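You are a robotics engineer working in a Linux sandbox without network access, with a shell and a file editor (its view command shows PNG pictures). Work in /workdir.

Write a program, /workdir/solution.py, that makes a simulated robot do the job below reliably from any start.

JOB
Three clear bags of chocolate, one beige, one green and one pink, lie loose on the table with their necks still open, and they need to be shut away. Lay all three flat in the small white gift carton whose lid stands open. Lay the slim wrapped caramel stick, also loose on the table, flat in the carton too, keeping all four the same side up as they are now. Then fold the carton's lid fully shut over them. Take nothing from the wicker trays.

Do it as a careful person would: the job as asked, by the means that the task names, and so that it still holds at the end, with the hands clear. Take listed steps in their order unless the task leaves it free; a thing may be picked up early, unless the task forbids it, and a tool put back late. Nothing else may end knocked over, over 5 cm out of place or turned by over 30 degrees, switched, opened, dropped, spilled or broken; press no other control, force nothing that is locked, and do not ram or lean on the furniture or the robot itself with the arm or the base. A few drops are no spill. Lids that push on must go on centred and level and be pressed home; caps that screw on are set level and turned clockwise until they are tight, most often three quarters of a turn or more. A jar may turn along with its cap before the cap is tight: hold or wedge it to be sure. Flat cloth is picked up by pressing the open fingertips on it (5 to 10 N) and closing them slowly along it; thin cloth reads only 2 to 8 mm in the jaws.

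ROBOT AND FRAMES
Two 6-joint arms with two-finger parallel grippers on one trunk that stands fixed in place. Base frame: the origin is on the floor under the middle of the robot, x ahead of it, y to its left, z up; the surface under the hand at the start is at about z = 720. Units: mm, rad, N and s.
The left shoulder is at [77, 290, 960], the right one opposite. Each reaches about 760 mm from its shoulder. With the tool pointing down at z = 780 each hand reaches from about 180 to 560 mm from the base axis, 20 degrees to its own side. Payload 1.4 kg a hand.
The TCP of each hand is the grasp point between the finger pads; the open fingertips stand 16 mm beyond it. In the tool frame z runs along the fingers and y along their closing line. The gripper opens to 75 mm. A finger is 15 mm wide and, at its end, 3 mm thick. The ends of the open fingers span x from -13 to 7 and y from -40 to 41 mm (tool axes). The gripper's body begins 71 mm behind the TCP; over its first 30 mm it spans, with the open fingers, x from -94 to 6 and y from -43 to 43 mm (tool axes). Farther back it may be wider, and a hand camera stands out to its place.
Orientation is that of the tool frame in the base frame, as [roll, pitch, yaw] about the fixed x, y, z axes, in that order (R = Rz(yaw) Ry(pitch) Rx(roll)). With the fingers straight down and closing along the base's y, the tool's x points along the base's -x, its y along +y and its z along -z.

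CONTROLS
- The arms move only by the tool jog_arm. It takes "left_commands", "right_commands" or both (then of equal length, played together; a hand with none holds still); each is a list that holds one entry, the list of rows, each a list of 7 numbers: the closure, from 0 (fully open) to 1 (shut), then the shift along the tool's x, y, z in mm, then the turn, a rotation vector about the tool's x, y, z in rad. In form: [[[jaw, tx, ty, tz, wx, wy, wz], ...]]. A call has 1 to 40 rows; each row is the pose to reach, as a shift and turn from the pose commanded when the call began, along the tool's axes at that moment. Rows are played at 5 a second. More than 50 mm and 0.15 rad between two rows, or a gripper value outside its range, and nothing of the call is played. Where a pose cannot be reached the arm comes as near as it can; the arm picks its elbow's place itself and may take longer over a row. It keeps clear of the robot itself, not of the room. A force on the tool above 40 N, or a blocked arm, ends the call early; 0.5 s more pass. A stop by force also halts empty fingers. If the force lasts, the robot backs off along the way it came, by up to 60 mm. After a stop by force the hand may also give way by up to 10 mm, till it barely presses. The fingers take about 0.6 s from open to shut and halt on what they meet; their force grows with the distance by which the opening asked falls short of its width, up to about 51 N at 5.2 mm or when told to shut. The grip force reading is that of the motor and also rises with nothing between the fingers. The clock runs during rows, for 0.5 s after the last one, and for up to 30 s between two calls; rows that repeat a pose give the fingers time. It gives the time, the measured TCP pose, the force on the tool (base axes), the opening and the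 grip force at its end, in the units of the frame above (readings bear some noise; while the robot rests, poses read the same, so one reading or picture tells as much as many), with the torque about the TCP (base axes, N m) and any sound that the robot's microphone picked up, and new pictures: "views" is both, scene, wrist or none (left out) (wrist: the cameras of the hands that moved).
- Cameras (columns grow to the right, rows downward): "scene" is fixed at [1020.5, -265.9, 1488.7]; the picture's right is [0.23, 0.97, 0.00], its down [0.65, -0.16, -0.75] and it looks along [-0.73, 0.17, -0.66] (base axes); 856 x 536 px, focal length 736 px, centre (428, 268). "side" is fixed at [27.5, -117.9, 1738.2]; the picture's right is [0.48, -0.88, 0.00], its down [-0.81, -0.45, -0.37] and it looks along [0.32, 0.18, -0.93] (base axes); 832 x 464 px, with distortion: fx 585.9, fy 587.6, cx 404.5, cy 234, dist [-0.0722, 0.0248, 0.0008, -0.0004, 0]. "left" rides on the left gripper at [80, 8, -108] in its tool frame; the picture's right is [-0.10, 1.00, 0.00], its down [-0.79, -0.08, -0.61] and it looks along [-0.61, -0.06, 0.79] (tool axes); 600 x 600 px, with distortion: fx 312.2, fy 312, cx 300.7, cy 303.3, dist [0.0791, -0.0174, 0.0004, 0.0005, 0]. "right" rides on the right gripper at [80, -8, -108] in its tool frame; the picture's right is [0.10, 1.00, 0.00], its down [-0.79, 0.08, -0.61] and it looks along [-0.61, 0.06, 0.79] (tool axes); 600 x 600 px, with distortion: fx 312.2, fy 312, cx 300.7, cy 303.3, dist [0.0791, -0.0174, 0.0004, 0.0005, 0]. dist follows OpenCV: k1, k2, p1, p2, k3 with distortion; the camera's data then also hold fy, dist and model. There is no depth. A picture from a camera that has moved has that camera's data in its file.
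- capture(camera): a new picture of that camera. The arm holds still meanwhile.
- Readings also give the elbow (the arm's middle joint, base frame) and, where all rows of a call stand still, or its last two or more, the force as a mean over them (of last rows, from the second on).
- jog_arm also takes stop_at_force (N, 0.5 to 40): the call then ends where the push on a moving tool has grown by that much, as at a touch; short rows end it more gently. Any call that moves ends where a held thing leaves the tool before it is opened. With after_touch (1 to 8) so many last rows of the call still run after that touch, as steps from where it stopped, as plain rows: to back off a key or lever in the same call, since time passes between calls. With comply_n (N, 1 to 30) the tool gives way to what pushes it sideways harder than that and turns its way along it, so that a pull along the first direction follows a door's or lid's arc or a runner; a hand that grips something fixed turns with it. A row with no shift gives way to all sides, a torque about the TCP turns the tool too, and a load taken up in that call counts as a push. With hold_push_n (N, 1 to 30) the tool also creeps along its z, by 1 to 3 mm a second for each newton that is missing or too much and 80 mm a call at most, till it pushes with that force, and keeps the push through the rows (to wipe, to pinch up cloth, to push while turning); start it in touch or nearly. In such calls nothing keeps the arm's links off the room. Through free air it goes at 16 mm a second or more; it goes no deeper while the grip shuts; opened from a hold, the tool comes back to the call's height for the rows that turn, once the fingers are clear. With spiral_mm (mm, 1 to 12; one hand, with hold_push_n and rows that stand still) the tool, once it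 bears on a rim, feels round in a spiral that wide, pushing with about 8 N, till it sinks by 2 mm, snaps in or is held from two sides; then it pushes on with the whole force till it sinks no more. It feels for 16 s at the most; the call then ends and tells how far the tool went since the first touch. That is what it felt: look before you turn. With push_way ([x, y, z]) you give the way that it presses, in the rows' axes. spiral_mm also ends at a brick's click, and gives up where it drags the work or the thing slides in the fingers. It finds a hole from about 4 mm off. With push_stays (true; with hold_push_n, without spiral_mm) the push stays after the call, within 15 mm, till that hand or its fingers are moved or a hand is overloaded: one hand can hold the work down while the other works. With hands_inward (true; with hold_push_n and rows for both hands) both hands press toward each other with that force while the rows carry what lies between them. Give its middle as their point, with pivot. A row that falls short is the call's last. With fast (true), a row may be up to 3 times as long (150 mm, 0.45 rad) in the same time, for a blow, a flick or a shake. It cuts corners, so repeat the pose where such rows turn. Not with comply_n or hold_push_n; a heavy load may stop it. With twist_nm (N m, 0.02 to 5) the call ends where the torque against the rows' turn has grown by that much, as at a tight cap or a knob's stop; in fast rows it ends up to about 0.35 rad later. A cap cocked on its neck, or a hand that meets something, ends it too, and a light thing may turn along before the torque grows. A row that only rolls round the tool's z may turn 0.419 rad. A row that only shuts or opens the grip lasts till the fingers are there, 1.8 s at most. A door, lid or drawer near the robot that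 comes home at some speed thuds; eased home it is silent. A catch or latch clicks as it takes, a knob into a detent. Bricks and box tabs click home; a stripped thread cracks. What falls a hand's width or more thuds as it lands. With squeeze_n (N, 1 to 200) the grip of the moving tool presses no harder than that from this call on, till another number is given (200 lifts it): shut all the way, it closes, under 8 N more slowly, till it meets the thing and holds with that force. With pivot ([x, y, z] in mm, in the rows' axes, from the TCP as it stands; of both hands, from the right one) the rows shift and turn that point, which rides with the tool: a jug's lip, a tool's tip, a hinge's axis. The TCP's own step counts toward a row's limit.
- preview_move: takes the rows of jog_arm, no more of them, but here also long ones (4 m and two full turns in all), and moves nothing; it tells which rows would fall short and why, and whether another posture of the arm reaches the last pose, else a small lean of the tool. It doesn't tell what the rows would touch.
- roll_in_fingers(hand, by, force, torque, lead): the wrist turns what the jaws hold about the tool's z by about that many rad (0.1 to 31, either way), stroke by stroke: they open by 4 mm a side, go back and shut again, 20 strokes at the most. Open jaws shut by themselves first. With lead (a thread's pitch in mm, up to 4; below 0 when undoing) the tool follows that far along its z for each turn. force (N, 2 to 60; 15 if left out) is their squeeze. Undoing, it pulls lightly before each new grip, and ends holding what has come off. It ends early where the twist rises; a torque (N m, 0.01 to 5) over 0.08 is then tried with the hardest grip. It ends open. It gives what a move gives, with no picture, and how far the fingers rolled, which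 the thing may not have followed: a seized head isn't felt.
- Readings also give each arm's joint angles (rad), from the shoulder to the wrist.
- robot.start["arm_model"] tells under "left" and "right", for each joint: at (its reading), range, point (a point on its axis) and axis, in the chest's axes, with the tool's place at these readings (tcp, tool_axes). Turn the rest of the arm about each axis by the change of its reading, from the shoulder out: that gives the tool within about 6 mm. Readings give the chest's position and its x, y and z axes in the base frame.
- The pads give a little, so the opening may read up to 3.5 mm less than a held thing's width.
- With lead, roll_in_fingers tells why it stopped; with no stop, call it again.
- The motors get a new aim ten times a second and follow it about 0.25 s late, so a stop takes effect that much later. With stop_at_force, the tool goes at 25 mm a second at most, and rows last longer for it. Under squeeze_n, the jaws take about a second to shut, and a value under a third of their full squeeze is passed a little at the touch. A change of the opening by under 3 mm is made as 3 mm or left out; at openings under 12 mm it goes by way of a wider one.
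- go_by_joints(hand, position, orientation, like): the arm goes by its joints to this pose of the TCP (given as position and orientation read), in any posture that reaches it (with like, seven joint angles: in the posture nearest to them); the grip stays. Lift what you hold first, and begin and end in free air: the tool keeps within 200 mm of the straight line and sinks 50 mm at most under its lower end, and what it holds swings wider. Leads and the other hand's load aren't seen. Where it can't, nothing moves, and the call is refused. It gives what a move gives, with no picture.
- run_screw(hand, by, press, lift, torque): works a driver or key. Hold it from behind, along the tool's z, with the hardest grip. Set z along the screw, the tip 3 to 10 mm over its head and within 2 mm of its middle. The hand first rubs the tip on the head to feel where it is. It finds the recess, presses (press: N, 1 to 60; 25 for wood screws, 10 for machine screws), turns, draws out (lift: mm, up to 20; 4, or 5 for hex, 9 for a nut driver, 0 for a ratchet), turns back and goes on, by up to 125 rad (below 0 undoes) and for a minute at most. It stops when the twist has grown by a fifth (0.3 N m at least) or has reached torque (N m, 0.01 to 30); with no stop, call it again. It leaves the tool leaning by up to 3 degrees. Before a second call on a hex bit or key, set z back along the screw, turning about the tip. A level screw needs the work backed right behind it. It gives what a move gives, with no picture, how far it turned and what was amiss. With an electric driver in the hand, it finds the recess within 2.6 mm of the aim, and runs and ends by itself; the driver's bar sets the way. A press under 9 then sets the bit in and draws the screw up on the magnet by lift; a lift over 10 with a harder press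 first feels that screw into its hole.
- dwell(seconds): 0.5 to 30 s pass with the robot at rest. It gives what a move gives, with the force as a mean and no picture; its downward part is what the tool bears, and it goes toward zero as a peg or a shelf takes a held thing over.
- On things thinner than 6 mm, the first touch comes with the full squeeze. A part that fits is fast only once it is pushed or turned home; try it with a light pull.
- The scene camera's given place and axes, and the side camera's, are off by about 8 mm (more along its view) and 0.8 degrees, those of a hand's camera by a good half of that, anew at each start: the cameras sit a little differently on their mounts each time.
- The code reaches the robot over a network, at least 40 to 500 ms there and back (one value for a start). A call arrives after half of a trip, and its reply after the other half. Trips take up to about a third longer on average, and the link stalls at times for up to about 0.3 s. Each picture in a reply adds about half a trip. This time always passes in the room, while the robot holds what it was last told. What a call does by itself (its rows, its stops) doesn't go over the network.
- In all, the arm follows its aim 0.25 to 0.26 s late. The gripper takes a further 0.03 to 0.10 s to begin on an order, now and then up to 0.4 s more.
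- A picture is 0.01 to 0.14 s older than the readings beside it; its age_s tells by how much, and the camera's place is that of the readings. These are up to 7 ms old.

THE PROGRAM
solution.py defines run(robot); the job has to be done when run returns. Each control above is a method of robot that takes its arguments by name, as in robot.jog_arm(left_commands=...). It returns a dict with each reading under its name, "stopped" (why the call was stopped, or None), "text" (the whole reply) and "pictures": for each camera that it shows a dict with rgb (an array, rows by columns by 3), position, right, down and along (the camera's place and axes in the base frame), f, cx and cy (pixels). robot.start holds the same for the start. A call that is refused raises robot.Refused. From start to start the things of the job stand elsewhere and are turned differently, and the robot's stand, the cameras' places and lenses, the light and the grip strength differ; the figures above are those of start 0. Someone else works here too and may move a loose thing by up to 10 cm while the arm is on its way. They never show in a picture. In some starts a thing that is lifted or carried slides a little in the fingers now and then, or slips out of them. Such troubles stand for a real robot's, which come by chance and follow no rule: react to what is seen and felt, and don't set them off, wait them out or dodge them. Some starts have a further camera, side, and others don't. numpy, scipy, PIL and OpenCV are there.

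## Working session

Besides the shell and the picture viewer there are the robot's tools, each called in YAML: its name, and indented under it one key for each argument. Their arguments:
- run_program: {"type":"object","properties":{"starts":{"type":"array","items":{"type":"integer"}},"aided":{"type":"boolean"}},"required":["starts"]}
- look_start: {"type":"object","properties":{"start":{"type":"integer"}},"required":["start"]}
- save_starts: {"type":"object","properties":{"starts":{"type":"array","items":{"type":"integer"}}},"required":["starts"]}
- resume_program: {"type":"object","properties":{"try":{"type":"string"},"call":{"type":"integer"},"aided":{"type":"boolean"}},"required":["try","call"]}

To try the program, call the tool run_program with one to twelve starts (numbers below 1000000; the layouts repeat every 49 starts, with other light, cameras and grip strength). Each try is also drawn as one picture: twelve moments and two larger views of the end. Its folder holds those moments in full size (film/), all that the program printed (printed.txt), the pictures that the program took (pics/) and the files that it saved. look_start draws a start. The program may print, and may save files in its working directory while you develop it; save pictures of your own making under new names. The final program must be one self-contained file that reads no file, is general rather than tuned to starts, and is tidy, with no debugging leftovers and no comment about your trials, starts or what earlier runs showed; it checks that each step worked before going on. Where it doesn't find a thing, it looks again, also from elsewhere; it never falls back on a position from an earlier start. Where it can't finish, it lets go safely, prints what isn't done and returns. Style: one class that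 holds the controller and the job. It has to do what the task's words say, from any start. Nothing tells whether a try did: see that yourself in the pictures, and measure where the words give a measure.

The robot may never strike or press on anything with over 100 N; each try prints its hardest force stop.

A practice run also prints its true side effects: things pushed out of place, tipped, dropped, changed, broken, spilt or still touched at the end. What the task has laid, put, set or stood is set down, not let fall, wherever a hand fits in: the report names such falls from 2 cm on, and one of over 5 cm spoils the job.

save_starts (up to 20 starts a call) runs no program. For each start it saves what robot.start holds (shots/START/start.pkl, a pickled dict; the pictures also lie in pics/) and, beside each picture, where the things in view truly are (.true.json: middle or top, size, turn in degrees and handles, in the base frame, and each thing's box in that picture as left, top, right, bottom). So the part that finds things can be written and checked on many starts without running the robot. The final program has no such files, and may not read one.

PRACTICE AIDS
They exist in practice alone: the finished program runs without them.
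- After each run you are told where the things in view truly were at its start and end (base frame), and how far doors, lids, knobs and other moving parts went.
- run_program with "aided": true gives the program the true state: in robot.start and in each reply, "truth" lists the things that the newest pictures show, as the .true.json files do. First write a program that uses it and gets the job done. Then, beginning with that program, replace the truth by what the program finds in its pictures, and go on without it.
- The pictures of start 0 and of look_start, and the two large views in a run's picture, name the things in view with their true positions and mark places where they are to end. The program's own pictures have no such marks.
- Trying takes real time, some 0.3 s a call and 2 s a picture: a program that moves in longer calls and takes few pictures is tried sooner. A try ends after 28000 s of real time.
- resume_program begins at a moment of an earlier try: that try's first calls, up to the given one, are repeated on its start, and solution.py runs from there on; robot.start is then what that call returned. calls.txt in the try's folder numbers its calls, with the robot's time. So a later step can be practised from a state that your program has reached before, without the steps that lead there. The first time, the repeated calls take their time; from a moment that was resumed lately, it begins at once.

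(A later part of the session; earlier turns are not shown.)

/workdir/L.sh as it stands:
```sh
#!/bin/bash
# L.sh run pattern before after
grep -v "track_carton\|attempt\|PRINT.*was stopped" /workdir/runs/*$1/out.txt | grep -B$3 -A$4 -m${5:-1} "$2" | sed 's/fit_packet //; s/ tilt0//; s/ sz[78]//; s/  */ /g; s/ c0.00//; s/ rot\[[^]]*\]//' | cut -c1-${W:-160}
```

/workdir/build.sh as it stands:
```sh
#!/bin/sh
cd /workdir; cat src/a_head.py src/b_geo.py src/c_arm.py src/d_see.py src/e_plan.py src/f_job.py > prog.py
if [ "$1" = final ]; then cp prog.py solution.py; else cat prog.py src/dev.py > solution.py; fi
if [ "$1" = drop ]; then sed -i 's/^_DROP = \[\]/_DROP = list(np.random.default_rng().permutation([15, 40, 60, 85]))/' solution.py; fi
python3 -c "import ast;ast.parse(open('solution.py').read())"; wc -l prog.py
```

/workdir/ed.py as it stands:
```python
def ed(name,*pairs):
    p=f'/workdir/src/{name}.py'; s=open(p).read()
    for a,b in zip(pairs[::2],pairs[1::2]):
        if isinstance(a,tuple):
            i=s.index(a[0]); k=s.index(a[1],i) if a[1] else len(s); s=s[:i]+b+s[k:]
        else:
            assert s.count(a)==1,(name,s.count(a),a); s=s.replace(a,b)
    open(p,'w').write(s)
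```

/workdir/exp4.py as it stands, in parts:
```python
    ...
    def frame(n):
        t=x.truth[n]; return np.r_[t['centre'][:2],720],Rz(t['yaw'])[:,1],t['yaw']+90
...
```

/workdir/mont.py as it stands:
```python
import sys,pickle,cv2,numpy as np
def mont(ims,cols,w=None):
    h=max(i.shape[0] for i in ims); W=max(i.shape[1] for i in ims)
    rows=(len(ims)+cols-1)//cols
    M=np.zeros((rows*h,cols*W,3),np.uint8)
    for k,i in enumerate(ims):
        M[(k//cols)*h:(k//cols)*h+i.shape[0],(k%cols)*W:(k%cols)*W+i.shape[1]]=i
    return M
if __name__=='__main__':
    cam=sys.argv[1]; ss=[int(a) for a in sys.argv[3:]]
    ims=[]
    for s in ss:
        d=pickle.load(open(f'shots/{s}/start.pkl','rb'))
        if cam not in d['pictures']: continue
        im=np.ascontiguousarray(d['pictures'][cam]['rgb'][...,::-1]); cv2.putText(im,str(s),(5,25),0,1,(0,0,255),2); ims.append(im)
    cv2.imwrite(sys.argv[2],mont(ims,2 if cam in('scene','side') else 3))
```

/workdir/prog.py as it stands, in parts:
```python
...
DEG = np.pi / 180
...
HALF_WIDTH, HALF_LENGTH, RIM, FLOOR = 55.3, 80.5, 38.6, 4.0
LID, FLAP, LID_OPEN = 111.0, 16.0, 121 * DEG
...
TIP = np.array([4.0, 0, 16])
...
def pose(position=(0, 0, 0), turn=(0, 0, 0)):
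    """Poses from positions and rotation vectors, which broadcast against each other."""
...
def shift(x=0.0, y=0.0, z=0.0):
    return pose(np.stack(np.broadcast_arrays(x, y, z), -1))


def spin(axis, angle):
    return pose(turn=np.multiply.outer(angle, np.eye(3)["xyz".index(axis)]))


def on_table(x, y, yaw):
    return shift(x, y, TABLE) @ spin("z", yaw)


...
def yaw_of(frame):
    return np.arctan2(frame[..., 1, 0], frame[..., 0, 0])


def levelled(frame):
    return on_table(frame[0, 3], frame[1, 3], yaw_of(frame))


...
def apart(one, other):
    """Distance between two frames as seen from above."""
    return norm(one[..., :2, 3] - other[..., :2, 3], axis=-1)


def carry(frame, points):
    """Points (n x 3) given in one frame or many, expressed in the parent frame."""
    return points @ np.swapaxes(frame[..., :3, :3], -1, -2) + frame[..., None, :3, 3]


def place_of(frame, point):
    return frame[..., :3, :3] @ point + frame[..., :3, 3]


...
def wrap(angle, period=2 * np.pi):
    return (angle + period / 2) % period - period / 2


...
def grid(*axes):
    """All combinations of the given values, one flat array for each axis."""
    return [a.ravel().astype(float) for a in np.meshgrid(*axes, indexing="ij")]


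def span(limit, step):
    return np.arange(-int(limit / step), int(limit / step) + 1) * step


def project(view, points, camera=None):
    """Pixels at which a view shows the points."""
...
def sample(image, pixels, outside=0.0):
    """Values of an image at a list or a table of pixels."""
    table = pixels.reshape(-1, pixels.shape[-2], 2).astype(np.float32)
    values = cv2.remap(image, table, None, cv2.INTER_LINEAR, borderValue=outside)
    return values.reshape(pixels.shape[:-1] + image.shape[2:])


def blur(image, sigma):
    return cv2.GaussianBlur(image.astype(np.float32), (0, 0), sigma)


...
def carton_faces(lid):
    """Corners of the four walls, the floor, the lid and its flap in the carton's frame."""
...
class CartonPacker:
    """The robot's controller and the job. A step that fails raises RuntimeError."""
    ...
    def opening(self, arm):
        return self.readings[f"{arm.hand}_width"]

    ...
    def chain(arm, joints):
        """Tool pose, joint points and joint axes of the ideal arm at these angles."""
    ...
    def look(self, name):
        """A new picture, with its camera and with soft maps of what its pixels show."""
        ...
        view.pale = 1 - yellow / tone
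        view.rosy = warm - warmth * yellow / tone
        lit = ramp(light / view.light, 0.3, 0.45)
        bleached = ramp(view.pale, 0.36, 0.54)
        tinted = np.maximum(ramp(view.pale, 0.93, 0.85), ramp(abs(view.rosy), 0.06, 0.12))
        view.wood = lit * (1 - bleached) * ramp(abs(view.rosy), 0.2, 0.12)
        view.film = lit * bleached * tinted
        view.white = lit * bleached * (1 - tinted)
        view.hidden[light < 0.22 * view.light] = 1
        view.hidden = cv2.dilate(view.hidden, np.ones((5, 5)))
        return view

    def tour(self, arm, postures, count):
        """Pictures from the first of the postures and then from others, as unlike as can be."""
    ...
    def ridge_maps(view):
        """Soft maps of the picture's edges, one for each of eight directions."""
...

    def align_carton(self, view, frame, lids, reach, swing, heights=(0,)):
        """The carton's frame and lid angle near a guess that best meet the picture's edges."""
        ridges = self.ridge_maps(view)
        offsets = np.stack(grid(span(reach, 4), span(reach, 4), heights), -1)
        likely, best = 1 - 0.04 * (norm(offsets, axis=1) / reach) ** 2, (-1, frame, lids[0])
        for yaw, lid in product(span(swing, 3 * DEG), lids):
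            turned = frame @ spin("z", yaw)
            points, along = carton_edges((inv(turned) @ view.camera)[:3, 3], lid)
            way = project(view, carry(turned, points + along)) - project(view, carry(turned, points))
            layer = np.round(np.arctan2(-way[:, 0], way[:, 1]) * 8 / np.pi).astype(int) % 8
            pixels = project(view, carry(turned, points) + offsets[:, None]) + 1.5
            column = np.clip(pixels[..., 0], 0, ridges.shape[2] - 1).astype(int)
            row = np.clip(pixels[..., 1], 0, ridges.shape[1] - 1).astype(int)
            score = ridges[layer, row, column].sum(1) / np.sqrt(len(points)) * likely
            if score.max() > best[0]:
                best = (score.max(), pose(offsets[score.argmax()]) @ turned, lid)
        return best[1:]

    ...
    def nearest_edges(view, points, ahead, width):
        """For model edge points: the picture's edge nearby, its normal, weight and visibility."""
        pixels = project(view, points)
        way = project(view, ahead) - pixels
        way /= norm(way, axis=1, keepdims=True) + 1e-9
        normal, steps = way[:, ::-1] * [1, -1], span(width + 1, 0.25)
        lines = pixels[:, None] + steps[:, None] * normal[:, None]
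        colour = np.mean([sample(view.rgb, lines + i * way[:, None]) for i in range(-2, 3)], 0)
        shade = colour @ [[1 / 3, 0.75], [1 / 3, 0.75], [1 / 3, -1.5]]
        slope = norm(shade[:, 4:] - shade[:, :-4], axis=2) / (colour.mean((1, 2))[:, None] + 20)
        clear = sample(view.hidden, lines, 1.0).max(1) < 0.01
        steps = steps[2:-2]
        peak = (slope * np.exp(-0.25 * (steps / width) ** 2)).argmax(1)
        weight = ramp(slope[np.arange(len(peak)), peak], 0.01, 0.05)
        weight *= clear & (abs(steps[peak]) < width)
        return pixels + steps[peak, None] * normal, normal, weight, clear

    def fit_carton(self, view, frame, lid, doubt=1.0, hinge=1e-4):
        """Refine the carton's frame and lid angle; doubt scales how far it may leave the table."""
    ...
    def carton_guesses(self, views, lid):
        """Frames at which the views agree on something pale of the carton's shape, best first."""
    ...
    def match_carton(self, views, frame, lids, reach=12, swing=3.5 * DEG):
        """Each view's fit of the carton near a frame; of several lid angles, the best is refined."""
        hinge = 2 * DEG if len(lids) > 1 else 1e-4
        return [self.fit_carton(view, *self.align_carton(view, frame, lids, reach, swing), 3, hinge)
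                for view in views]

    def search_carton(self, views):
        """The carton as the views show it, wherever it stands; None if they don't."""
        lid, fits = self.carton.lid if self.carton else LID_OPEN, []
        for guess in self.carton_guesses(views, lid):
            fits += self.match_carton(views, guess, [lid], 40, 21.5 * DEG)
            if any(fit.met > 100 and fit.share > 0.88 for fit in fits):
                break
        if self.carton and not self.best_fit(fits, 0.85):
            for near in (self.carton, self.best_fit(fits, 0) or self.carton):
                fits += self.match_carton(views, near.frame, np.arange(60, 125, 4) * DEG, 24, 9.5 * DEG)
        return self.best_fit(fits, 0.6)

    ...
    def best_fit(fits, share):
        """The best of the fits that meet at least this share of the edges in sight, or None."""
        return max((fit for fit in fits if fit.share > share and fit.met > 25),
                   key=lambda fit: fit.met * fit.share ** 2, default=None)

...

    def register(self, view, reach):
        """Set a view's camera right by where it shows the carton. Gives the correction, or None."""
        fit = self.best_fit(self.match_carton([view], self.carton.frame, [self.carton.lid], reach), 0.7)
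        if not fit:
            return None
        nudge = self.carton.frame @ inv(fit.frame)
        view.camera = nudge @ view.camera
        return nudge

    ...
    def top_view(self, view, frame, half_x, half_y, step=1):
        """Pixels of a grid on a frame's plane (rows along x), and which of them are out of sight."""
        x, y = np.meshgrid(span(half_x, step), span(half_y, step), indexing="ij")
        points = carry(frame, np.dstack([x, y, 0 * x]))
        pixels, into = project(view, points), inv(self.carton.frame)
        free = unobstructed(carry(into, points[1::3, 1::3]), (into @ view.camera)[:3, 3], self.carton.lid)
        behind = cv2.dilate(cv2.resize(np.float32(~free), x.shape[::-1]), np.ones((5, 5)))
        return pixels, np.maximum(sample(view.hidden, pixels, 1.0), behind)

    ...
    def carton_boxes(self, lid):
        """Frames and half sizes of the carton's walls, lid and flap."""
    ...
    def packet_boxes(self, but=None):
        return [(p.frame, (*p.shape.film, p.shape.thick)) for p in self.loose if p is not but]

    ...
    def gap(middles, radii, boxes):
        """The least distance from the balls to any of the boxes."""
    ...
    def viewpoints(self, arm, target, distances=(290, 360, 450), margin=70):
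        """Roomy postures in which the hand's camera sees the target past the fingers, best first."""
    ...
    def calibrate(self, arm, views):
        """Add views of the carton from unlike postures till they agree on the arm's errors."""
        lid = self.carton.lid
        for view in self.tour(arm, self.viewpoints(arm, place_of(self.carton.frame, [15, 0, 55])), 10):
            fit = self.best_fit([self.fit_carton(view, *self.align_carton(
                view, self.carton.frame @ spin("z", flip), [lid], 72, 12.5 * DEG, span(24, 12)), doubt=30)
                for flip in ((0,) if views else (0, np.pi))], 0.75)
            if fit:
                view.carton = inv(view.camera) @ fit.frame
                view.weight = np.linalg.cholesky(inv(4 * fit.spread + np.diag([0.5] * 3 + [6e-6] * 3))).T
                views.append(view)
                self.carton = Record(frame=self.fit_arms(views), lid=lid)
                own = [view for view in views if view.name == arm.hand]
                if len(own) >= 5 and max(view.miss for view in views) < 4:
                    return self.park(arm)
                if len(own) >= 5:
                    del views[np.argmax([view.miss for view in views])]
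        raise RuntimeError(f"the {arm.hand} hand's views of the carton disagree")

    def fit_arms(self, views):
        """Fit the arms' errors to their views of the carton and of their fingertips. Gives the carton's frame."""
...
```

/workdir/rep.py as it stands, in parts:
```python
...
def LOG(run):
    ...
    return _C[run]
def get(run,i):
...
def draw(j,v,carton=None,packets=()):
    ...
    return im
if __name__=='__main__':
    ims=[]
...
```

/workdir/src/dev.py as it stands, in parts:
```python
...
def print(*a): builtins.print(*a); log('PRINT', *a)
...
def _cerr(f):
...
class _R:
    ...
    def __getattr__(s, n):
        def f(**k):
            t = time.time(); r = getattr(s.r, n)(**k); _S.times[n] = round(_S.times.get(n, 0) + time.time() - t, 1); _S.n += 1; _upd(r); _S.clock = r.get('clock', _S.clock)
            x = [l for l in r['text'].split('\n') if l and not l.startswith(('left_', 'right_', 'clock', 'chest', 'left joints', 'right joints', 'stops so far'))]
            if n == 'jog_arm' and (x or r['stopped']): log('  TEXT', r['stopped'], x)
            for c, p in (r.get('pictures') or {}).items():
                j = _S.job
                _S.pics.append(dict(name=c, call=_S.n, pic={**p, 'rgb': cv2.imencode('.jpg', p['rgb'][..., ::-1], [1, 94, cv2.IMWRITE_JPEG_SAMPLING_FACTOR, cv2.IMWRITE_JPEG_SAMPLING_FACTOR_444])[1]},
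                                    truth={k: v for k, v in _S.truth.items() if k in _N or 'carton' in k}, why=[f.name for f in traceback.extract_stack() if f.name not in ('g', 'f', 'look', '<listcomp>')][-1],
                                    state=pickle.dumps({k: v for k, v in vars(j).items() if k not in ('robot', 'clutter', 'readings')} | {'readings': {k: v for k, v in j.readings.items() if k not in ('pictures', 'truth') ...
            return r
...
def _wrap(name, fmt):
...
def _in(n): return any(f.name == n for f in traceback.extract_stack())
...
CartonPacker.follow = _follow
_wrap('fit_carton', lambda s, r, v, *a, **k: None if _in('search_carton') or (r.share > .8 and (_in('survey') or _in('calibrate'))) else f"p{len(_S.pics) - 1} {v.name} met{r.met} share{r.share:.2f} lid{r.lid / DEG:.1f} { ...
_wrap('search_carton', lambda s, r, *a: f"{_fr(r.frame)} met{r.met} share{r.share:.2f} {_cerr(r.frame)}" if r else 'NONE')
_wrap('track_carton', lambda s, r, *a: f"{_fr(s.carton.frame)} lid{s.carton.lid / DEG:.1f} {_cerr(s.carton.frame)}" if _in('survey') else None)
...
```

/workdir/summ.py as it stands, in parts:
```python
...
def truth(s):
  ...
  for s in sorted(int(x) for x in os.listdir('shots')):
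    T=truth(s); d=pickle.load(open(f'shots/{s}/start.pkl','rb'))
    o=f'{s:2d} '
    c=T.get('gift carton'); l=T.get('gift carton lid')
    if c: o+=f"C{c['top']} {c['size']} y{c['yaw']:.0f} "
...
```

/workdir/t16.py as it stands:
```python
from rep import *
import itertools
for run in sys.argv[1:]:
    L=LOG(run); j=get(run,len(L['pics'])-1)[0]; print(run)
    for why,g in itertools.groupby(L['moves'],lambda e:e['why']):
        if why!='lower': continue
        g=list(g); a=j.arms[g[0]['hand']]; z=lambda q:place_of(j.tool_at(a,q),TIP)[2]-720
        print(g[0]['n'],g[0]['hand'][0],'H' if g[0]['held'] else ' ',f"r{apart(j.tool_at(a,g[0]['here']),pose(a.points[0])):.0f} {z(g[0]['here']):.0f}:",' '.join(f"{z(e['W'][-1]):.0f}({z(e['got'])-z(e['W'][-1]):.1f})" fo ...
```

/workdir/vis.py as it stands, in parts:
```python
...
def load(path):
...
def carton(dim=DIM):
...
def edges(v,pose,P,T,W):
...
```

View /workdir/v/a.png

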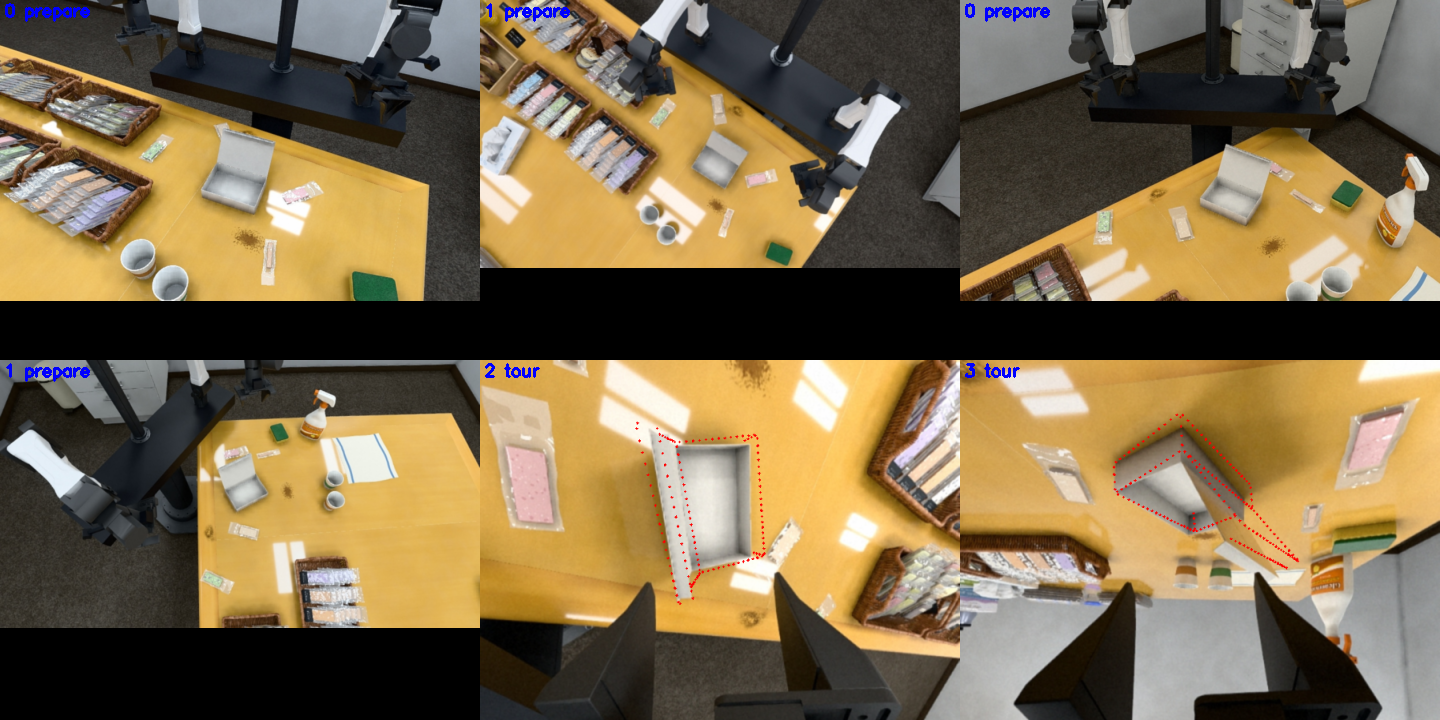

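```bash
cd /workdir && cat > t21.py <<'E'
from rep import *
j,v,e=get('014_start9',0); v2=get('014_start9',1)[1]
for g in j.carton_guesses([v,v2],LID_OPEN):
    F=j.match_carton([v,v2],g,[LID_OPEN],40,21.5*DEG); print(g[:2,3],round(yaw_of(g)/DEG),[(f.frame[:2,3].round(),round(yaw_of(f.frame)/DEG),int(f.met),round(float(f.share),2)) for f in F])
F=j.match_carton([v,v2],on_table(449,12,np.pi),[LID_OPEN],40,21.5*DEG); print([(f.frame[:3,3].round(),round(yaw_of(f.frame)/DEG),int(f.met),round(float(f.share),2)) for f in F])
ims=[draw(j,v,F[0])[170:430,280:560],draw(j,v2,F[1])[170:430,280:560],np.uint8(255*np.dstack([v.white,v.film,v.wood]))[170:430,280:560]]
j,v,e=get('014_start6',2); f=j.align_carton(v,j.carton.frame,[LID_OPEN],72,12.5*DEG,span(24,12)); print(f[0][:3,3],yaw_of(f[0])/DEG); ims.append(draw(j,v,Record(frame=f[0],lid=f[1]))[60:320,130:410])
j,v,e=get('014_start6',3); f=j.align_carton(v,j.carton.frame,[LID_OPEN],72,12.5*DEG,span(24,12)); print(f[0][:3,3],yaw_of(f[0])/DEG); ims.append(draw(j,v,Record(frame=f[0],lid=f[1]))[40:300,160:440])
cv2.imwrite('v/a.png',mont(ims,5)); print([(a.offset/DEG) for a in get('014_start6',30)[0].arms.values()])
E
python3 t21.py
```

```text
[396. -28.] 90 [(array([440., -26.]), 90, 58, 0.37), (array([410., -11.]), 91, 81, 0.55)]
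[368.  14.] 0 [(array([388.,  -5.]), 10, 87, 0.5), (array([376.,  15.]), -1, 82, 0.59)]
[ 620. -350.] 45 [(array([ 628., -352.]), 66, 81, 0.65), (array([ 606., -314.]), 38, 78, 0.59)]
[ 606. -336.] 0 [(array([ 585., -313.]), -6, 106, 0.71), (array([ 571., -295.]), -6, 107, 0.72)]
[ 662. -350.] 90 [(array([ 672., -308.]), 94, 88, 0.62), (array([ 658., -335.]), 76, 75, 0.49)]
[ 662. -336.] -105 [(array([ 671., -309.]), -86, 92, 0.62), (array([ 663., -317.]), -103, 94, 0.53)]
[ 620. -350.] -45 [(array([ 609., -362.]), -23, 89, 0.66), (array([ 632., -323.]), -23, 83, 0.49)]
[396.  56.] -75 [(array([439.,  24.]), -89, 76, 0.43), (array([409.,  40.]), -90, 87, 0.6)]
[(array([464.,  -1., 718.]), -179, 164, 0.92), (array([435.,  14., 719.]), -179, 130, 0.88)]
[435.02 109.89 690.79] 149.8537741266768
[495.02 101.89 702.79] 146.85381159352266
[array([-0.38, -0.55,  0.12, -4.01, -0.47,  3.8 ]), array([-0.73, -0.04,  0.04,  0.78, -1.76, -0.93])]
```

View /workdir/v/a.png

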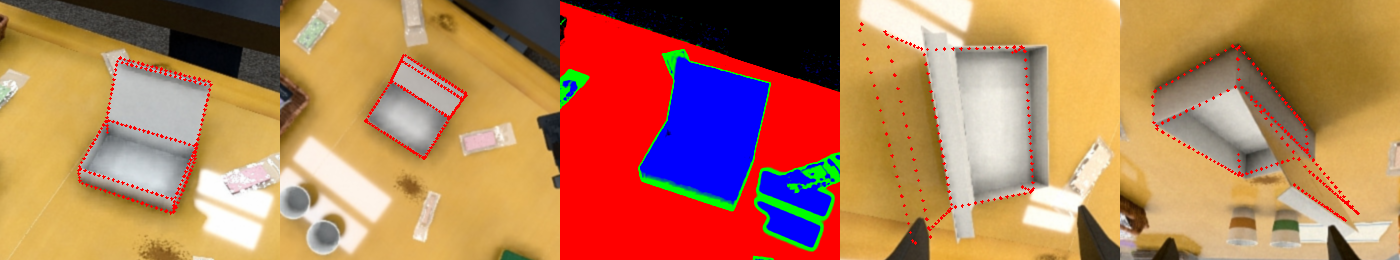

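```bash
cd /workdir && python3 - <<'E'
from ed import ed
ed('d_see',
("    def carton_guesses(","    def match_carton("),
'''    @staticmethod
    def carton_guesses(view, lid):
        """Frames at which a view shows a pale patch of the carton's outline, best first."""
        x, y, yaw = grid(np.arange(200, 700, 14), np.arange(-350, 420, 14), np.arange(24) * 15 * DEG)
        frames, faces = on_table(x, y, yaw), carton_faces(lid)
        corners = np.array([faces[4], faces[4] + [0, 0, RIM - 2], faces[5]])
        points = np.vstack([*corners, *(corners + np.roll(corners, 1, 1)) / 2])
        vote = blur((view.white + 0.5 * view.film - view.wood) * (1 - view.hidden), 3)

        def likeness(part):
            pixels = project(view, carry(part, points))
            middle = pixels.mean(1, keepdims=True)
            return sum(weight * sample(vote, middle + scale * (pixels - middle)).mean(1)
                       for scale, weight in ((0.4, 1), (0.85, 1), (1.25, -1)))

        score, guesses = np.concatenate([likeness(part) for part in np.array_split(frames, 8)]), []
        for _ in range(12):
            i = score.argmax()
            guesses.append(frames[i])
            score[(apart(frames, frames[i]) < 50) & (abs(wrap(yaw - yaw[i])) < 35 * DEG)] = -9
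        return guesses

''',
("        for guess in self.carton_guesses(views, lid):","            if any(fit.met > 100"),
'''        for guesses in zip(*(self.carton_guesses(view, lid) for view in views)):
            for view, guess in zip(views, guesses):
                fits += self.match_carton([view], guess, [lid], 40, 21.5 * DEG)
''')
E
./build.sh; cat > t22.py <<'E'
from rep import *
from summ import truth
def one(s):
    d=pickle.load(open(f'shots/{s}/start.pkl','rb')); j=CartonPacker(Record(start=d,Refused=KeyError,capture=lambda camera:d)); g=truth(s)['gift carton']; T=on_table(*g.get('top',g.get('centre'))[:2],g['yaw']*DEG); o=f'{s}:'
    for n in j.nudges:
        v=j.look(n); F=[j.match_carton([v],x,[LID_OPEN],40,21.5*DEG)[0] for x in j.carton_guesses(v,LID_OPEN)]
        ok=[apart(f.frame,T)<45 and abs(wrap(yaw_of(f.frame)-yaw_of(T)))<.1 for f in F]; w=max((f for f,k in zip(F,ok) if not k),key=lambda f:f.met*f.share**2); b=j.best_fit(F,0)
        r=max((f for f,k in zip(F,ok) if k),key=lambda f:f.met*f.share**2,default=None)
        o+=f" {n[:2]} "+(f"#{ok.index(True)} {r.met}/{r.share:.2f}" if r else 'NONE')+f" w{w.met}/{w.share:.2f}"+('' if b is r else ' WRONG')
    return o
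if __name__=='__main__':
    from multiprocessing import Pool
    R=Pool(2).map(one,range(30),1)
    for i in range(0,30,2): print(' || '.join(R[i:i+2]))
E
OMP_NUM_THREADS=1 OPENBLAS_NUM_THREADS=1 timeout 550 python3 t22.py
```

```text
1380 prog.py
0: sc #0 150/0.96 w94/0.76 si #0 153/0.98 w128/0.78 || 1: sc #1 154/0.98 w95/0.53 si #0 128/0.93 w94/0.64
2: sc #1 148/0.98 w102/0.65 si #0 147/0.96 w104/0.58 || 3: sc #0 144/0.97 w106/0.68 si #0 111/0.97 w73/0.61
4: sc #1 127/0.98 w117/0.66 si #1 81/0.60 w94/0.62 WRONG || 5: sc #1 152/0.97 w91/0.73 si #1 156/0.95 w85/0.58
6: sc #0 146/0.87 w108/0.62 si #0 154/0.86 w88/0.70 || 7: sc #0 146/0.91 w115/0.75 si #0 144/0.91 w110/0.70
8: sc #0 163/0.98 w110/0.61 si #3 120/0.92 w101/0.77 || 9: sc #0 173/0.97 w124/0.70 si #1 136/0.93 w99/0.68
10: sc #0 171/0.99 w112/0.87 si #0 141/0.93 w120/0.69 || 11: sc #0 134/0.98 w134/0.83 si #1 141/0.95 w122/0.68
12: sc #1 128/0.93 w110/0.79 si #1 110/0.85 w80/0.59 || 13: sc #1 94/0.88 w105/0.76 si #1 66/0.82 w59/0.67
14: sc #1 115/0.82 w135/0.92 WRONG si #2 127/0.94 w87/0.55 || 15: sc #0 140/0.89 w117/0.80 si #5 125/0.74 w100/0.71
16: sc #1 132/0.93 w109/0.61 si #1 121/0.89 w78/0.69 || 17: sc #0 155/0.97 w112/0.77 si NONE w100/0.56 WRONG
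18: sc #0 123/0.97 w79/0.51 si #0 127/0.92 w92/0.64 || 19: sc #0 106/0.80 w98/0.80 si #1 117/0.88 w120/0.67
20: sc #1 153/0.97 w98/0.62 si #0 156/0.97 w89/0.65 || 21: sc #0 142/0.94 w98/0.78 si #0 98/0.80 w114/0.74 WRONG
22: sc #0 144/0.98 w118/0.67 si #2 148/0.98 w99/0.55 || 23: sc #0 175/0.97 w101/0.67 si #0 156/0.95 w104/0.77
24: sc #1 129/0.98 w91/0.88 si #1 100/0.91 w70/0.52 || 25: sc #0 171/0.96 w104/0.68 si #2 179/1.00 w129/0.72
26: sc #0 160/0.94 w92/0.59 si #0 164/0.92 w106/0.70 || 27: sc #1 159/0.95 w88/0.71 si #2 90/0.78 w96/0.66
28: sc #0 143/0.97 w110/0.62 si #0 154/0.99 w115/0.73 || 29: sc #0 177/0.99 w101/0.65 si #3 146/1.00 w101/0.71
```

```bash
cd /workdir && cat > t23.py <<'E'
from rep import *
from summ import truth
A=[];B=[]
for s,n in ((14,'scene'),(10,'scene'),(24,'scene'),(19,'scene'),(11,'scene'),(6,'scene')):
    d=pickle.load(open(f'shots/{s}/start.pkl','rb')); j=CartonPacker(Record(start=d,Refused=KeyError,capture=lambda camera:d)); g=truth(s)['gift carton']; T=on_table(*g.get('top',g.get('centre'))[:2],g['yaw']*DEG)
    v=j.look(n); F=[j.match_carton([v],x,[LID_OPEN],40,21.5*DEG)[0] for x in j.carton_guesses(v,LID_OPEN)]
    ok=[apart(f.frame,T)<45 and abs(wrap(yaw_of(f.frame)-yaw_of(T)))<.1 for f in F]
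    for L,want in ((A,False),(B,True)):
        w=max((f for f,k in zip(F,ok) if k==want),key=lambda f:f.met*f.share**2); e=inv(T)@w.frame; print(s,want,e[:3,3].round(),round(yaw_of(e)/DEG),w.met,round(w.share,2),end=' ; ')
        c=project(v,place_of(w.frame,[0,0,50])); L.append(cv2.getRectSubPix(draw(j,v,w),(230,200),tuple(map(float,c))))
    print()
cv2.imwrite('v/a.png',mont(A+B,6))
E
python3 t23.py
```

```text
14 False [-15.   8.  -0.] -180 135 0.92 ; 14 True [-4.  8. -2.] 1 115 0.82 ; 
10 False [-23.  -3.  -2.] 180 112 0.87 ; 10 True [-22.  -3.  -2.] 0 171 0.99 ; 
24 False [14. 14. -3.] -180 91 0.88 ; 24 True [16. 11. -8.] 1 129 0.98 ; 
19 False [-2. -5. -2.] 178 98 0.8 ; 19 True [-37.  -5.   1.] -1 106 0.8 ; 
11 False [22. 14.  3.] -179 134 0.83 ; 11 True [22. 14.  4.] 0 134 0.98 ; 
6 False [  7. -13.  -2.] 180 108 0.62 ; 6 True [  9. -13.  -5.] 0 146 0.87 ; 
```

View /workdir/v/a.png

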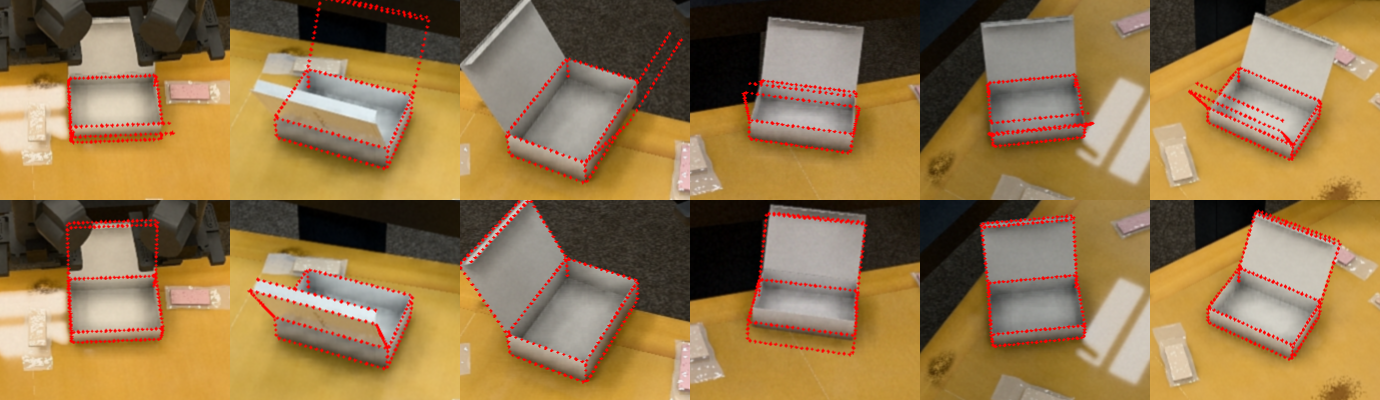

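```bash
cd /workdir && python3 - <<'E'
from ed import ed
ed('d_see',
"""        view.hidden[light < 0.22 * view.light] = 1
        view.hidden = cv2.dilate(view.hidden, np.ones((5, 5)))
""","""        view.dark = np.float32(light < 0.22 * view.light)
        view.hidden = np.maximum(cv2.dilate(view.hidden, np.ones((5, 5))), cv2.erode(view.dark, np.ones((9, 9))))
""",
"clear = sample(view.hidden, lines, 1.0).max(1) < 0.01","clear = sample(view.hidden, lines[:, abs(steps) < 3], 1.0).max(1) < 0.01",
"return pixels, np.maximum(sample(view.hidden, pixels, 1.0), behind)",
"hidden = np.maximum(view.hidden, cv2.dilate(view.dark, np.ones((5, 5))))\n        return pixels, np.maximum(sample(hidden, pixels, 1.0), behind)",
("    def align_carton(","        likely, best"),
'''    def align_carton(self, view, frame, lids, reach, swing, plane=np.eye(4)):
        """The lid angle and the carton's frame, shifted in a plane, that best meet the picture's edges."""
        ridges = self.ridge_maps(view)
        offsets = np.stack(grid(span(reach, 3), span(reach, 3)), -1) @ plane[:3, :2].T
''',
("        for guesses in zip(","        return self.best_fit(fits, 0.6)"),
'''        for guesses in zip(*(self.carton_guesses(view, lid) for view in views)):
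            for view, guess in zip(views, guesses):
                fits += self.match_carton([view], guess, [lid], 40, 21.5 * DEG)
                fits += self.match_carton([view], levelled(fits[-1].frame) @ spin("z", np.pi), [lid], 24)
            if any(fit.met > 100 and fit.share > 0.88 for fit in fits):
                break
        if self.carton and not self.best_fit(fits, 0.85):
            for near in (self.carton, self.best_fit(fits, 0) or self.carton):
                fits += self.match_carton(views, near.frame, np.arange(60, 151, 4) * DEG, 24, 9.5 * DEG)
''')
ed('f_job',
("        lid = self.carton.lid\n        for view in self.tour","            if fit:\n                view.carton"),
'''        for view in self.tour(arm, self.viewpoints(arm, place_of(self.carton.frame, [15, 0, 55])), 12):
            fit = self.sight_carton(view, (0,) if views else (0, np.pi))
''',
"self.carton = Record(frame=self.fit_arms(views), lid=lid)","self.carton.frame = self.fit_arms(views)")
ed('d_see',"    def register(",
'''    def sight_carton(self, view, turns):
        """The carton as an uncalibrated hand's camera shows it, turned in one of these ways, or None."""
        fits = []
        for turn, depth in product(turns, span(30, 10)):
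            guess = pose(depth * view.camera[:3, 2]) @ self.carton.frame @ spin("z", turn)
            aligned = self.align_carton(view, guess, [self.carton.lid], 66, 12.5 * DEG, view.camera)
            fits.append(self.fit_carton(view, *aligned, doubt=30))
        return self.best_fit(fits, 0.8)

    def register(''')
ed('dev',"None if _in('search_carton') or (r.share > .8 and (_in('survey') or _in('calibrate')))","None if _in('search_carton') or _in('calibrate') or (r.share > .8 and (_in('survey') or _in('register')))",
"_wrap('search_carton'","_wrap('sight_carton', lambda s, r, v, t: f\"p{len(_S.pics) - 1} NONE\" if not r else None if r.share > .88 else f\"p{len(_S.pics) - 1} met{r.met} share{r.share:.2f} {_cerr(r.frame)}\")\n_wrap('search_carton'",
"('g', 'f', 'look', '<listcomp>')","('g', 'f', 'look', 'tour', '<listcomp>')")
E
./build.sh; cat > t22.py <<'E'
from rep import *
from summ import truth
def one(s):
    d=pickle.load(open(f'shots/{s}/start.pkl','rb')); j=CartonPacker(Record(start=d,Refused=KeyError,capture=lambda camera:d)); g=truth(s)['gift carton']; T=on_table(*g.get('top',g.get('centre'))[:2],g['yaw']*DEG); o=f'{s}:'
    for n in j.nudges:
        f=j.search_carton([j.look(n)]); o+=f" {f.met}/{f.share:.2f}"+('' if apart(f.frame,T)<40 and abs(wrap(yaw_of(f.frame)-yaw_of(T)))<.1 else ' WRONG') if f else ' NONE'
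    return o
def two(run):
    o=run
    for i,e in enumerate(LOG(run)['pics'][:14]):
        if e['why'] in('tour','calibrate'):
            j,v,e=get(run,i); g=e['truth']['gift carton']; T=on_table(*g.get('top',g.get('centre'))[:2],g['yaw']*DEG); a=j.arms[v.name]
            v.camera=j.chain(a,v.joints)[0]@a.given_mount; j.carton.frame=shift(10,-12)@T
            f=j.sight_carton(v,(0,np.pi)); o+=f" {f.met}/{f.share:.2f}"+('' if abs(wrap(yaw_of(f.frame)-yaw_of(T)))<.3 else ' WRONG') if f else ' NONE'
    return o
if __name__=='__main__':
    from multiprocessing import Pool
    print(' | '.join(Pool(2).map(one,range(30),1)),flush=True); t=time.time()
    for o in Pool(2).imap(two,['014_start6','014_start1','014_start3','012_start25']): print(o,round(time.time()-t),flush=True)
E
OMP_NUM_THREADS=1 OPENBLAS_NUM_THREADS=1 timeout 570 python3 t22.py
```

```text
1388 prog.py
0: 169/0.97 156/0.98 | 1: 155/0.99 127/0.92 | 2: 154/0.98 146/0.95 | 3: 172/0.96 133/0.96 | 4: 173/0.97 118/0.66 | 5: 152/0.97 163/0.93 | 6: 158/0.88 152/0.84 | 7: 172/0.96 144/0.91 | 8: 167/0.98 136/0.93 | 9: 173/0.97 136/0.93 | 10: 171/0.99 144/0.94 | 11: 162/0.97 147/0.95 | 12: 169/0.94 139/0.79 | 13: 131/0.85 WRONG 118/0.71 | 14: 134/0.91 WRONG NONE | 15: 141/0.90 129/0.72 | 16: 147/0.92 129/0.88 | 17: 171/0.95 NONE | 18: 155/0.98 134/0.92 | 19: 164/0.98 137/0.89 | 20: 154/0.98 168/0.95 | 21: 177/0.99 140/0.79 | 22: 173/0.97 148/0.98 | 23: 175/0.97 166/0.93 | 24: 173/0.97 146/0.95 | 25: 172/0.96 177/0.99 | 26: 168/0.94 163/0.91 | 27: 158/0.95 96/0.70 | 28: 152/0.97 157/0.99 | 29: 177/0.99 151/0.96
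014_start6 108/0.89 NONE 123/0.89 112/0.95 169/0.97 124/0.86 135/0.89 130/0.95 NONE NONE 33
014_start1 132/0.89 155/0.97 119/0.88 138/0.94 170/0.95 116/0.89 165/0.99 173/0.97 152/0.97 156/0.98 34
014_start3 118/0.92 144/0.85 140/0.95 149/0.97 115/1.00 123/0.85 173/0.96 146/0.92 NONE 155/0.99 68
012_start25 138/0.90 167/0.97 150/0.97 152/0.99 142/0.93 165/0.95 166/0.94 157/1.00 150/0.99 172/0.97 69
```

```bash
cd /workdir && for r in 014_start6 014_start1 014_start3; do echo $r; grep "FORCED\|find_stray\|missed\|plan_shove\|plan_nudge\|not where\|search_carton" runs/$r/out.txt | sed 's/  */ /g; s/PRINT Setback: //' | cut -c1-130 | head -17; done
```

```text
014_start6
[6] search_carton [463. 97.9 714.8]/152.9 met150 share0.90 ERR [ 9. -13.3 -5.2]/-0.1
[30] search_carton [463.1 97.6 715.1]/152.9 met146 share0.87 ERR [ 8.8 -13.1 -4.9]/-0.1
[77] FORCED DROP [ -3.9 -16.3 90.3]/-89.4
[90] find_stray p38 s0.78 c0.96 [ -6.1 -21.7 12.9]/-89.2 nod-9 ERR strawberry [ 5.1 -0.7 -6.1]/0.1 sz8 tilt15
[141] FORCED DROP [-21.9 27.8 66.9]/-93.6
[156] find_stray p57 s0.67 c0.82 [-28. 4.9 12.5]/-90.7 nod-0 ERR matcha [ 3. -2.3 4.5]/-0.2 sz8 tilt14
[169] the right hand has missed the bag.
[181] search_carton [465.6 100.8 716. ]/140.7 met161 share0.95 ERR [-3.8 -2.7 -4. ]/-1.3
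[186] find_stray p69 s0.77 c0.84 [-25. 4.2 6.2]/-87.4 nod0 ERR matcha [ 3.7 -3.9 -2.8]/-1.7 sz8 tilt16
[200] the right hand has missed the bag.
[212] search_carton [455. 121.4 720. ]/134.6 met162 share0.90 ERR [-1.1 -1.7 -0. ]/0.6
[217] find_stray p81 s0.82 c0.79 [-24.4 10.8 12.5]/-86.8 nod-0 ERR matcha [ 2. -1.5 2.5]/-0.2 sz8 tilt19
[231] the right hand has missed the bag.
[243] search_carton [452.2 140.5 720. ]/-54.5 met138 share0.91 ERR [-1.7 -1.5 -0. ]/179.5
[252] find_stray p95 s0.77 c0.86 [27.4 -7.2 -1.9]/89.5 nod4 ERR matcha [ 5.5 -1.5 -11.9]/-1.0 sz8 tilt20
[273] FORCED DROP [ 53.6 -23.2 192.3]/-91.1
[291] the bag is not where it was left.
014_start1
[4] search_carton [425.5 78.9 719.1]/-2.9 met154 share0.98 ERR [ 5.4 1.2 -0.9]/0.1
[50] FORCED DROP [ 5.9 80.3 68.2]/102.4
[63] find_stray p26 s0.86 c0.88 [ 8.4 61.7 31. ]/95.2 nod-25 ERR strawberry [ 2.6 -2.5 1. ]/-0.5 sz8 tilt26
[116] FORCED DROP [ -1.5 -16.9 63.3]/90.0
[129] find_stray p44 s0.88 c0.90 [-2.9 -7.1 12.5]/90.5 nod-0 ERR matcha [-0.2 -0.8 -0.5]/-0.5 sz8 tilt0
[183] FORCED DROP [-18.4 -32.9 67.3]/-93.7
[196] find_stray p62 s0.81 c1.00 [-23. -36. 28.1]/-94.4 nod-8 ERR almond [2.9 0.5 0.1]/0.6 sz8 tilt8
[209] the right hand has missed the bag.
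[221] search_carton [411. 77.9 718.6]/-6.8 met171 share0.98 ERR [ 0.1 -0.1 -1.4]/0.2
[226] find_stray p74 s0.79 c1.00 [-16.3 -35. 27.5]/-100.6 nod-8 ERR almond [ 2. 0.3 -0.5]/-0.4 sz8 tilt8
[262] plan_nudge 3.3 left [-70. 26.9]
[291] the left hand has missed the caramel stick.
[316] FORCED DROP [-42. 43.1 66.7]/-88.2
[333] find_stray p105 s0.68 c0.98 [-39. 42.4 32.2]/-90.3 nod12 ERR caramel [-4.8 0.6 1.2]/7.6 sz7 tilt30
[346] the left hand has missed the caramel stick.
[358] search_carton [406.9 66.9 720. ]/-21.0 met150 share0.92 ERR [1.4 1.5 0. ]/1.0
[370] the caramel stick is not where it was left.
014_start3
[6] search_carton [339.7 127.9 722.8]/164.6 met145 share0.97 ERR [ -9.4 -13.8 2.8]/-0.4
[53] FORCED DROP [ 0.9 18.6 62.7]/-89.7
[66] find_stray p26 s0.76 c0.89 [2.4 7.5 4. ]/-88.9 nod-0 ERR matcha [-1.4 4.3 0. ]/1.0 sz8 tilt0
[118] FORCED DROP [-9.1 38. 68.2]/-99.6
[131] find_stray p44 s0.79 c1.00 [-2. 22.9 20.9]/-94.1 nod16 ERR almond [-4.5 4.5 -2.1]/0.8 sz8 tilt16
[173] the bag is not where it was seen.
[200] FORCED DROP [ 3.1 -82.9 64.4]/124.2
[213] find_stray p68 s0.79 c0.98 [ 1. -119.1 20.4]/130.1 nod-13 ERR strawberry [1.6 0.3 0.4]/3.9 sz8 tilt20
[265] FORCED DROP [-45.9 -36.6 63.8]/-74.2
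[280] find_stray p87 s0.56 c0.93 [-40.5 -34.4 37.4]/-75.9 nod5 ERR caramel [-4. 3.9 0.4]/0.8 sz7 tilt3
```

```bash
cd /workdir && python3 - <<'E'
from ed import ed
ed('e_plan',
"""        take[:, (along - stagger < 12 - shape.film[0]) | (along + stagger > 26)] = np.inf
""","""        swept = carry(frame @ grips, TIP + np.linspace(-0.5, 0.5, 11)[:, None] * opening[:, None, None] * [0, 1, 0])
        take[:, (along - stagger < 12 - shape.film[0]) | (along + stagger > 26)
             | (self.gap(swept, 4, self.packet_boxes(packet) + self.carton_boxes(self.carton.lid)) < 0)] = np.inf
""")
E
./build.sh; W=130 ./L.sh 014_start1 "plan_nudge" 3 19; python3 t16.py 014_start1 | awk '$1>262 && $1<320'
```

```text
1390 prog.py
[260] plan_grip 13.1 left p45 s45 l4 a5 w75 
[262] p84 refind o0.59 s0.46 r0.08 t0.99 moved[ 1. -4. 0.]/-0.0 ERR caramel [ 0.7 -0.1 1. ]/0.0
[262] plan_grip 12.7 left p45 s45 l0 a5 w75 
[262] plan_nudge 3.3 left [-70. 26.9]
[263] set_jaw w0.2
[265] slide miss[ 0.7 -1.3 2.1]
[271] lower h5.1 d[4.2 0.4] F[-7.3, 0.7, 1.6]
[279] note_packets p88 car 2.08 [573. 208.] | car 1.28 [773. 342.]
[279] plan_grip 2.6 left p23 s45 l0 a5 w75 
[281] p89 refind o0.66 s0.65 r0.08 t1.18 moved[-1. 0. 0.]/-1.5 ERR caramel [-6. 2.4 1. ]/-1.0
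[281] plan_grip 2.5 left p23 s45 l0 a5 w75 
[283] p90 refind o0.48 s0.68 r0.08 t1.05 moved[ 7. -6. 0.]/-0.0 ERR caramel [ 0.9 -3.7 1. ]/-1.0
[290] lower h6.0 d[ 2.5 -1.1] F[-2.6, 0.9, 0.7]
[291] set_jaw w0.0
[291] PRINT Setback: the left hand has missed the caramel stick.
[299] note_packets p94 car 2.05 [571. 213.] | car 1.28 [773. 342.]
[299] plan_grip 1.8 left p23 s30 l0 a5 w70 
[301] p95 refind o0.82 s0.58 r0.09 t1.29 moved[ 2. -1. 0.]/0.0 ERR caramel [-1.2 -0.3 1. ]/-0.5
[301] plan_grip 1.8 left p23 s15 l0 a5 w61 
[304] p96 refind o0.54 s0.68 r0.09 t1.13 moved[ 2.8 -8.1 0. ]/-1.5 ERR caramel [ 1.6 -8.4 1. ]/-2.0
[312] lower h6.7 d[0.9 0.9] F[-4.2, -0.9, 1.7]
[313] set_jaw w28.6
[315] p97 pick o0.47 s0.70 r0.09 c0.99 t1.67 moved[-1. 0. 0.]/-1.5 ERR caramel [-6.3 -5.9 7.8]/-1.2
265 l   r605 28: 8(1.3) 4(2.1) 0(5.3) -4(9.6) -8(13.0)
284 l   r513 23: 8(5.9) 4(6.5) 0(7.5) -4(9.4) -8(13.9)
306 l   r513 22: 8(4.0) 4(2.8) 0(6.4) -4(10.1) -8(14.6)
```

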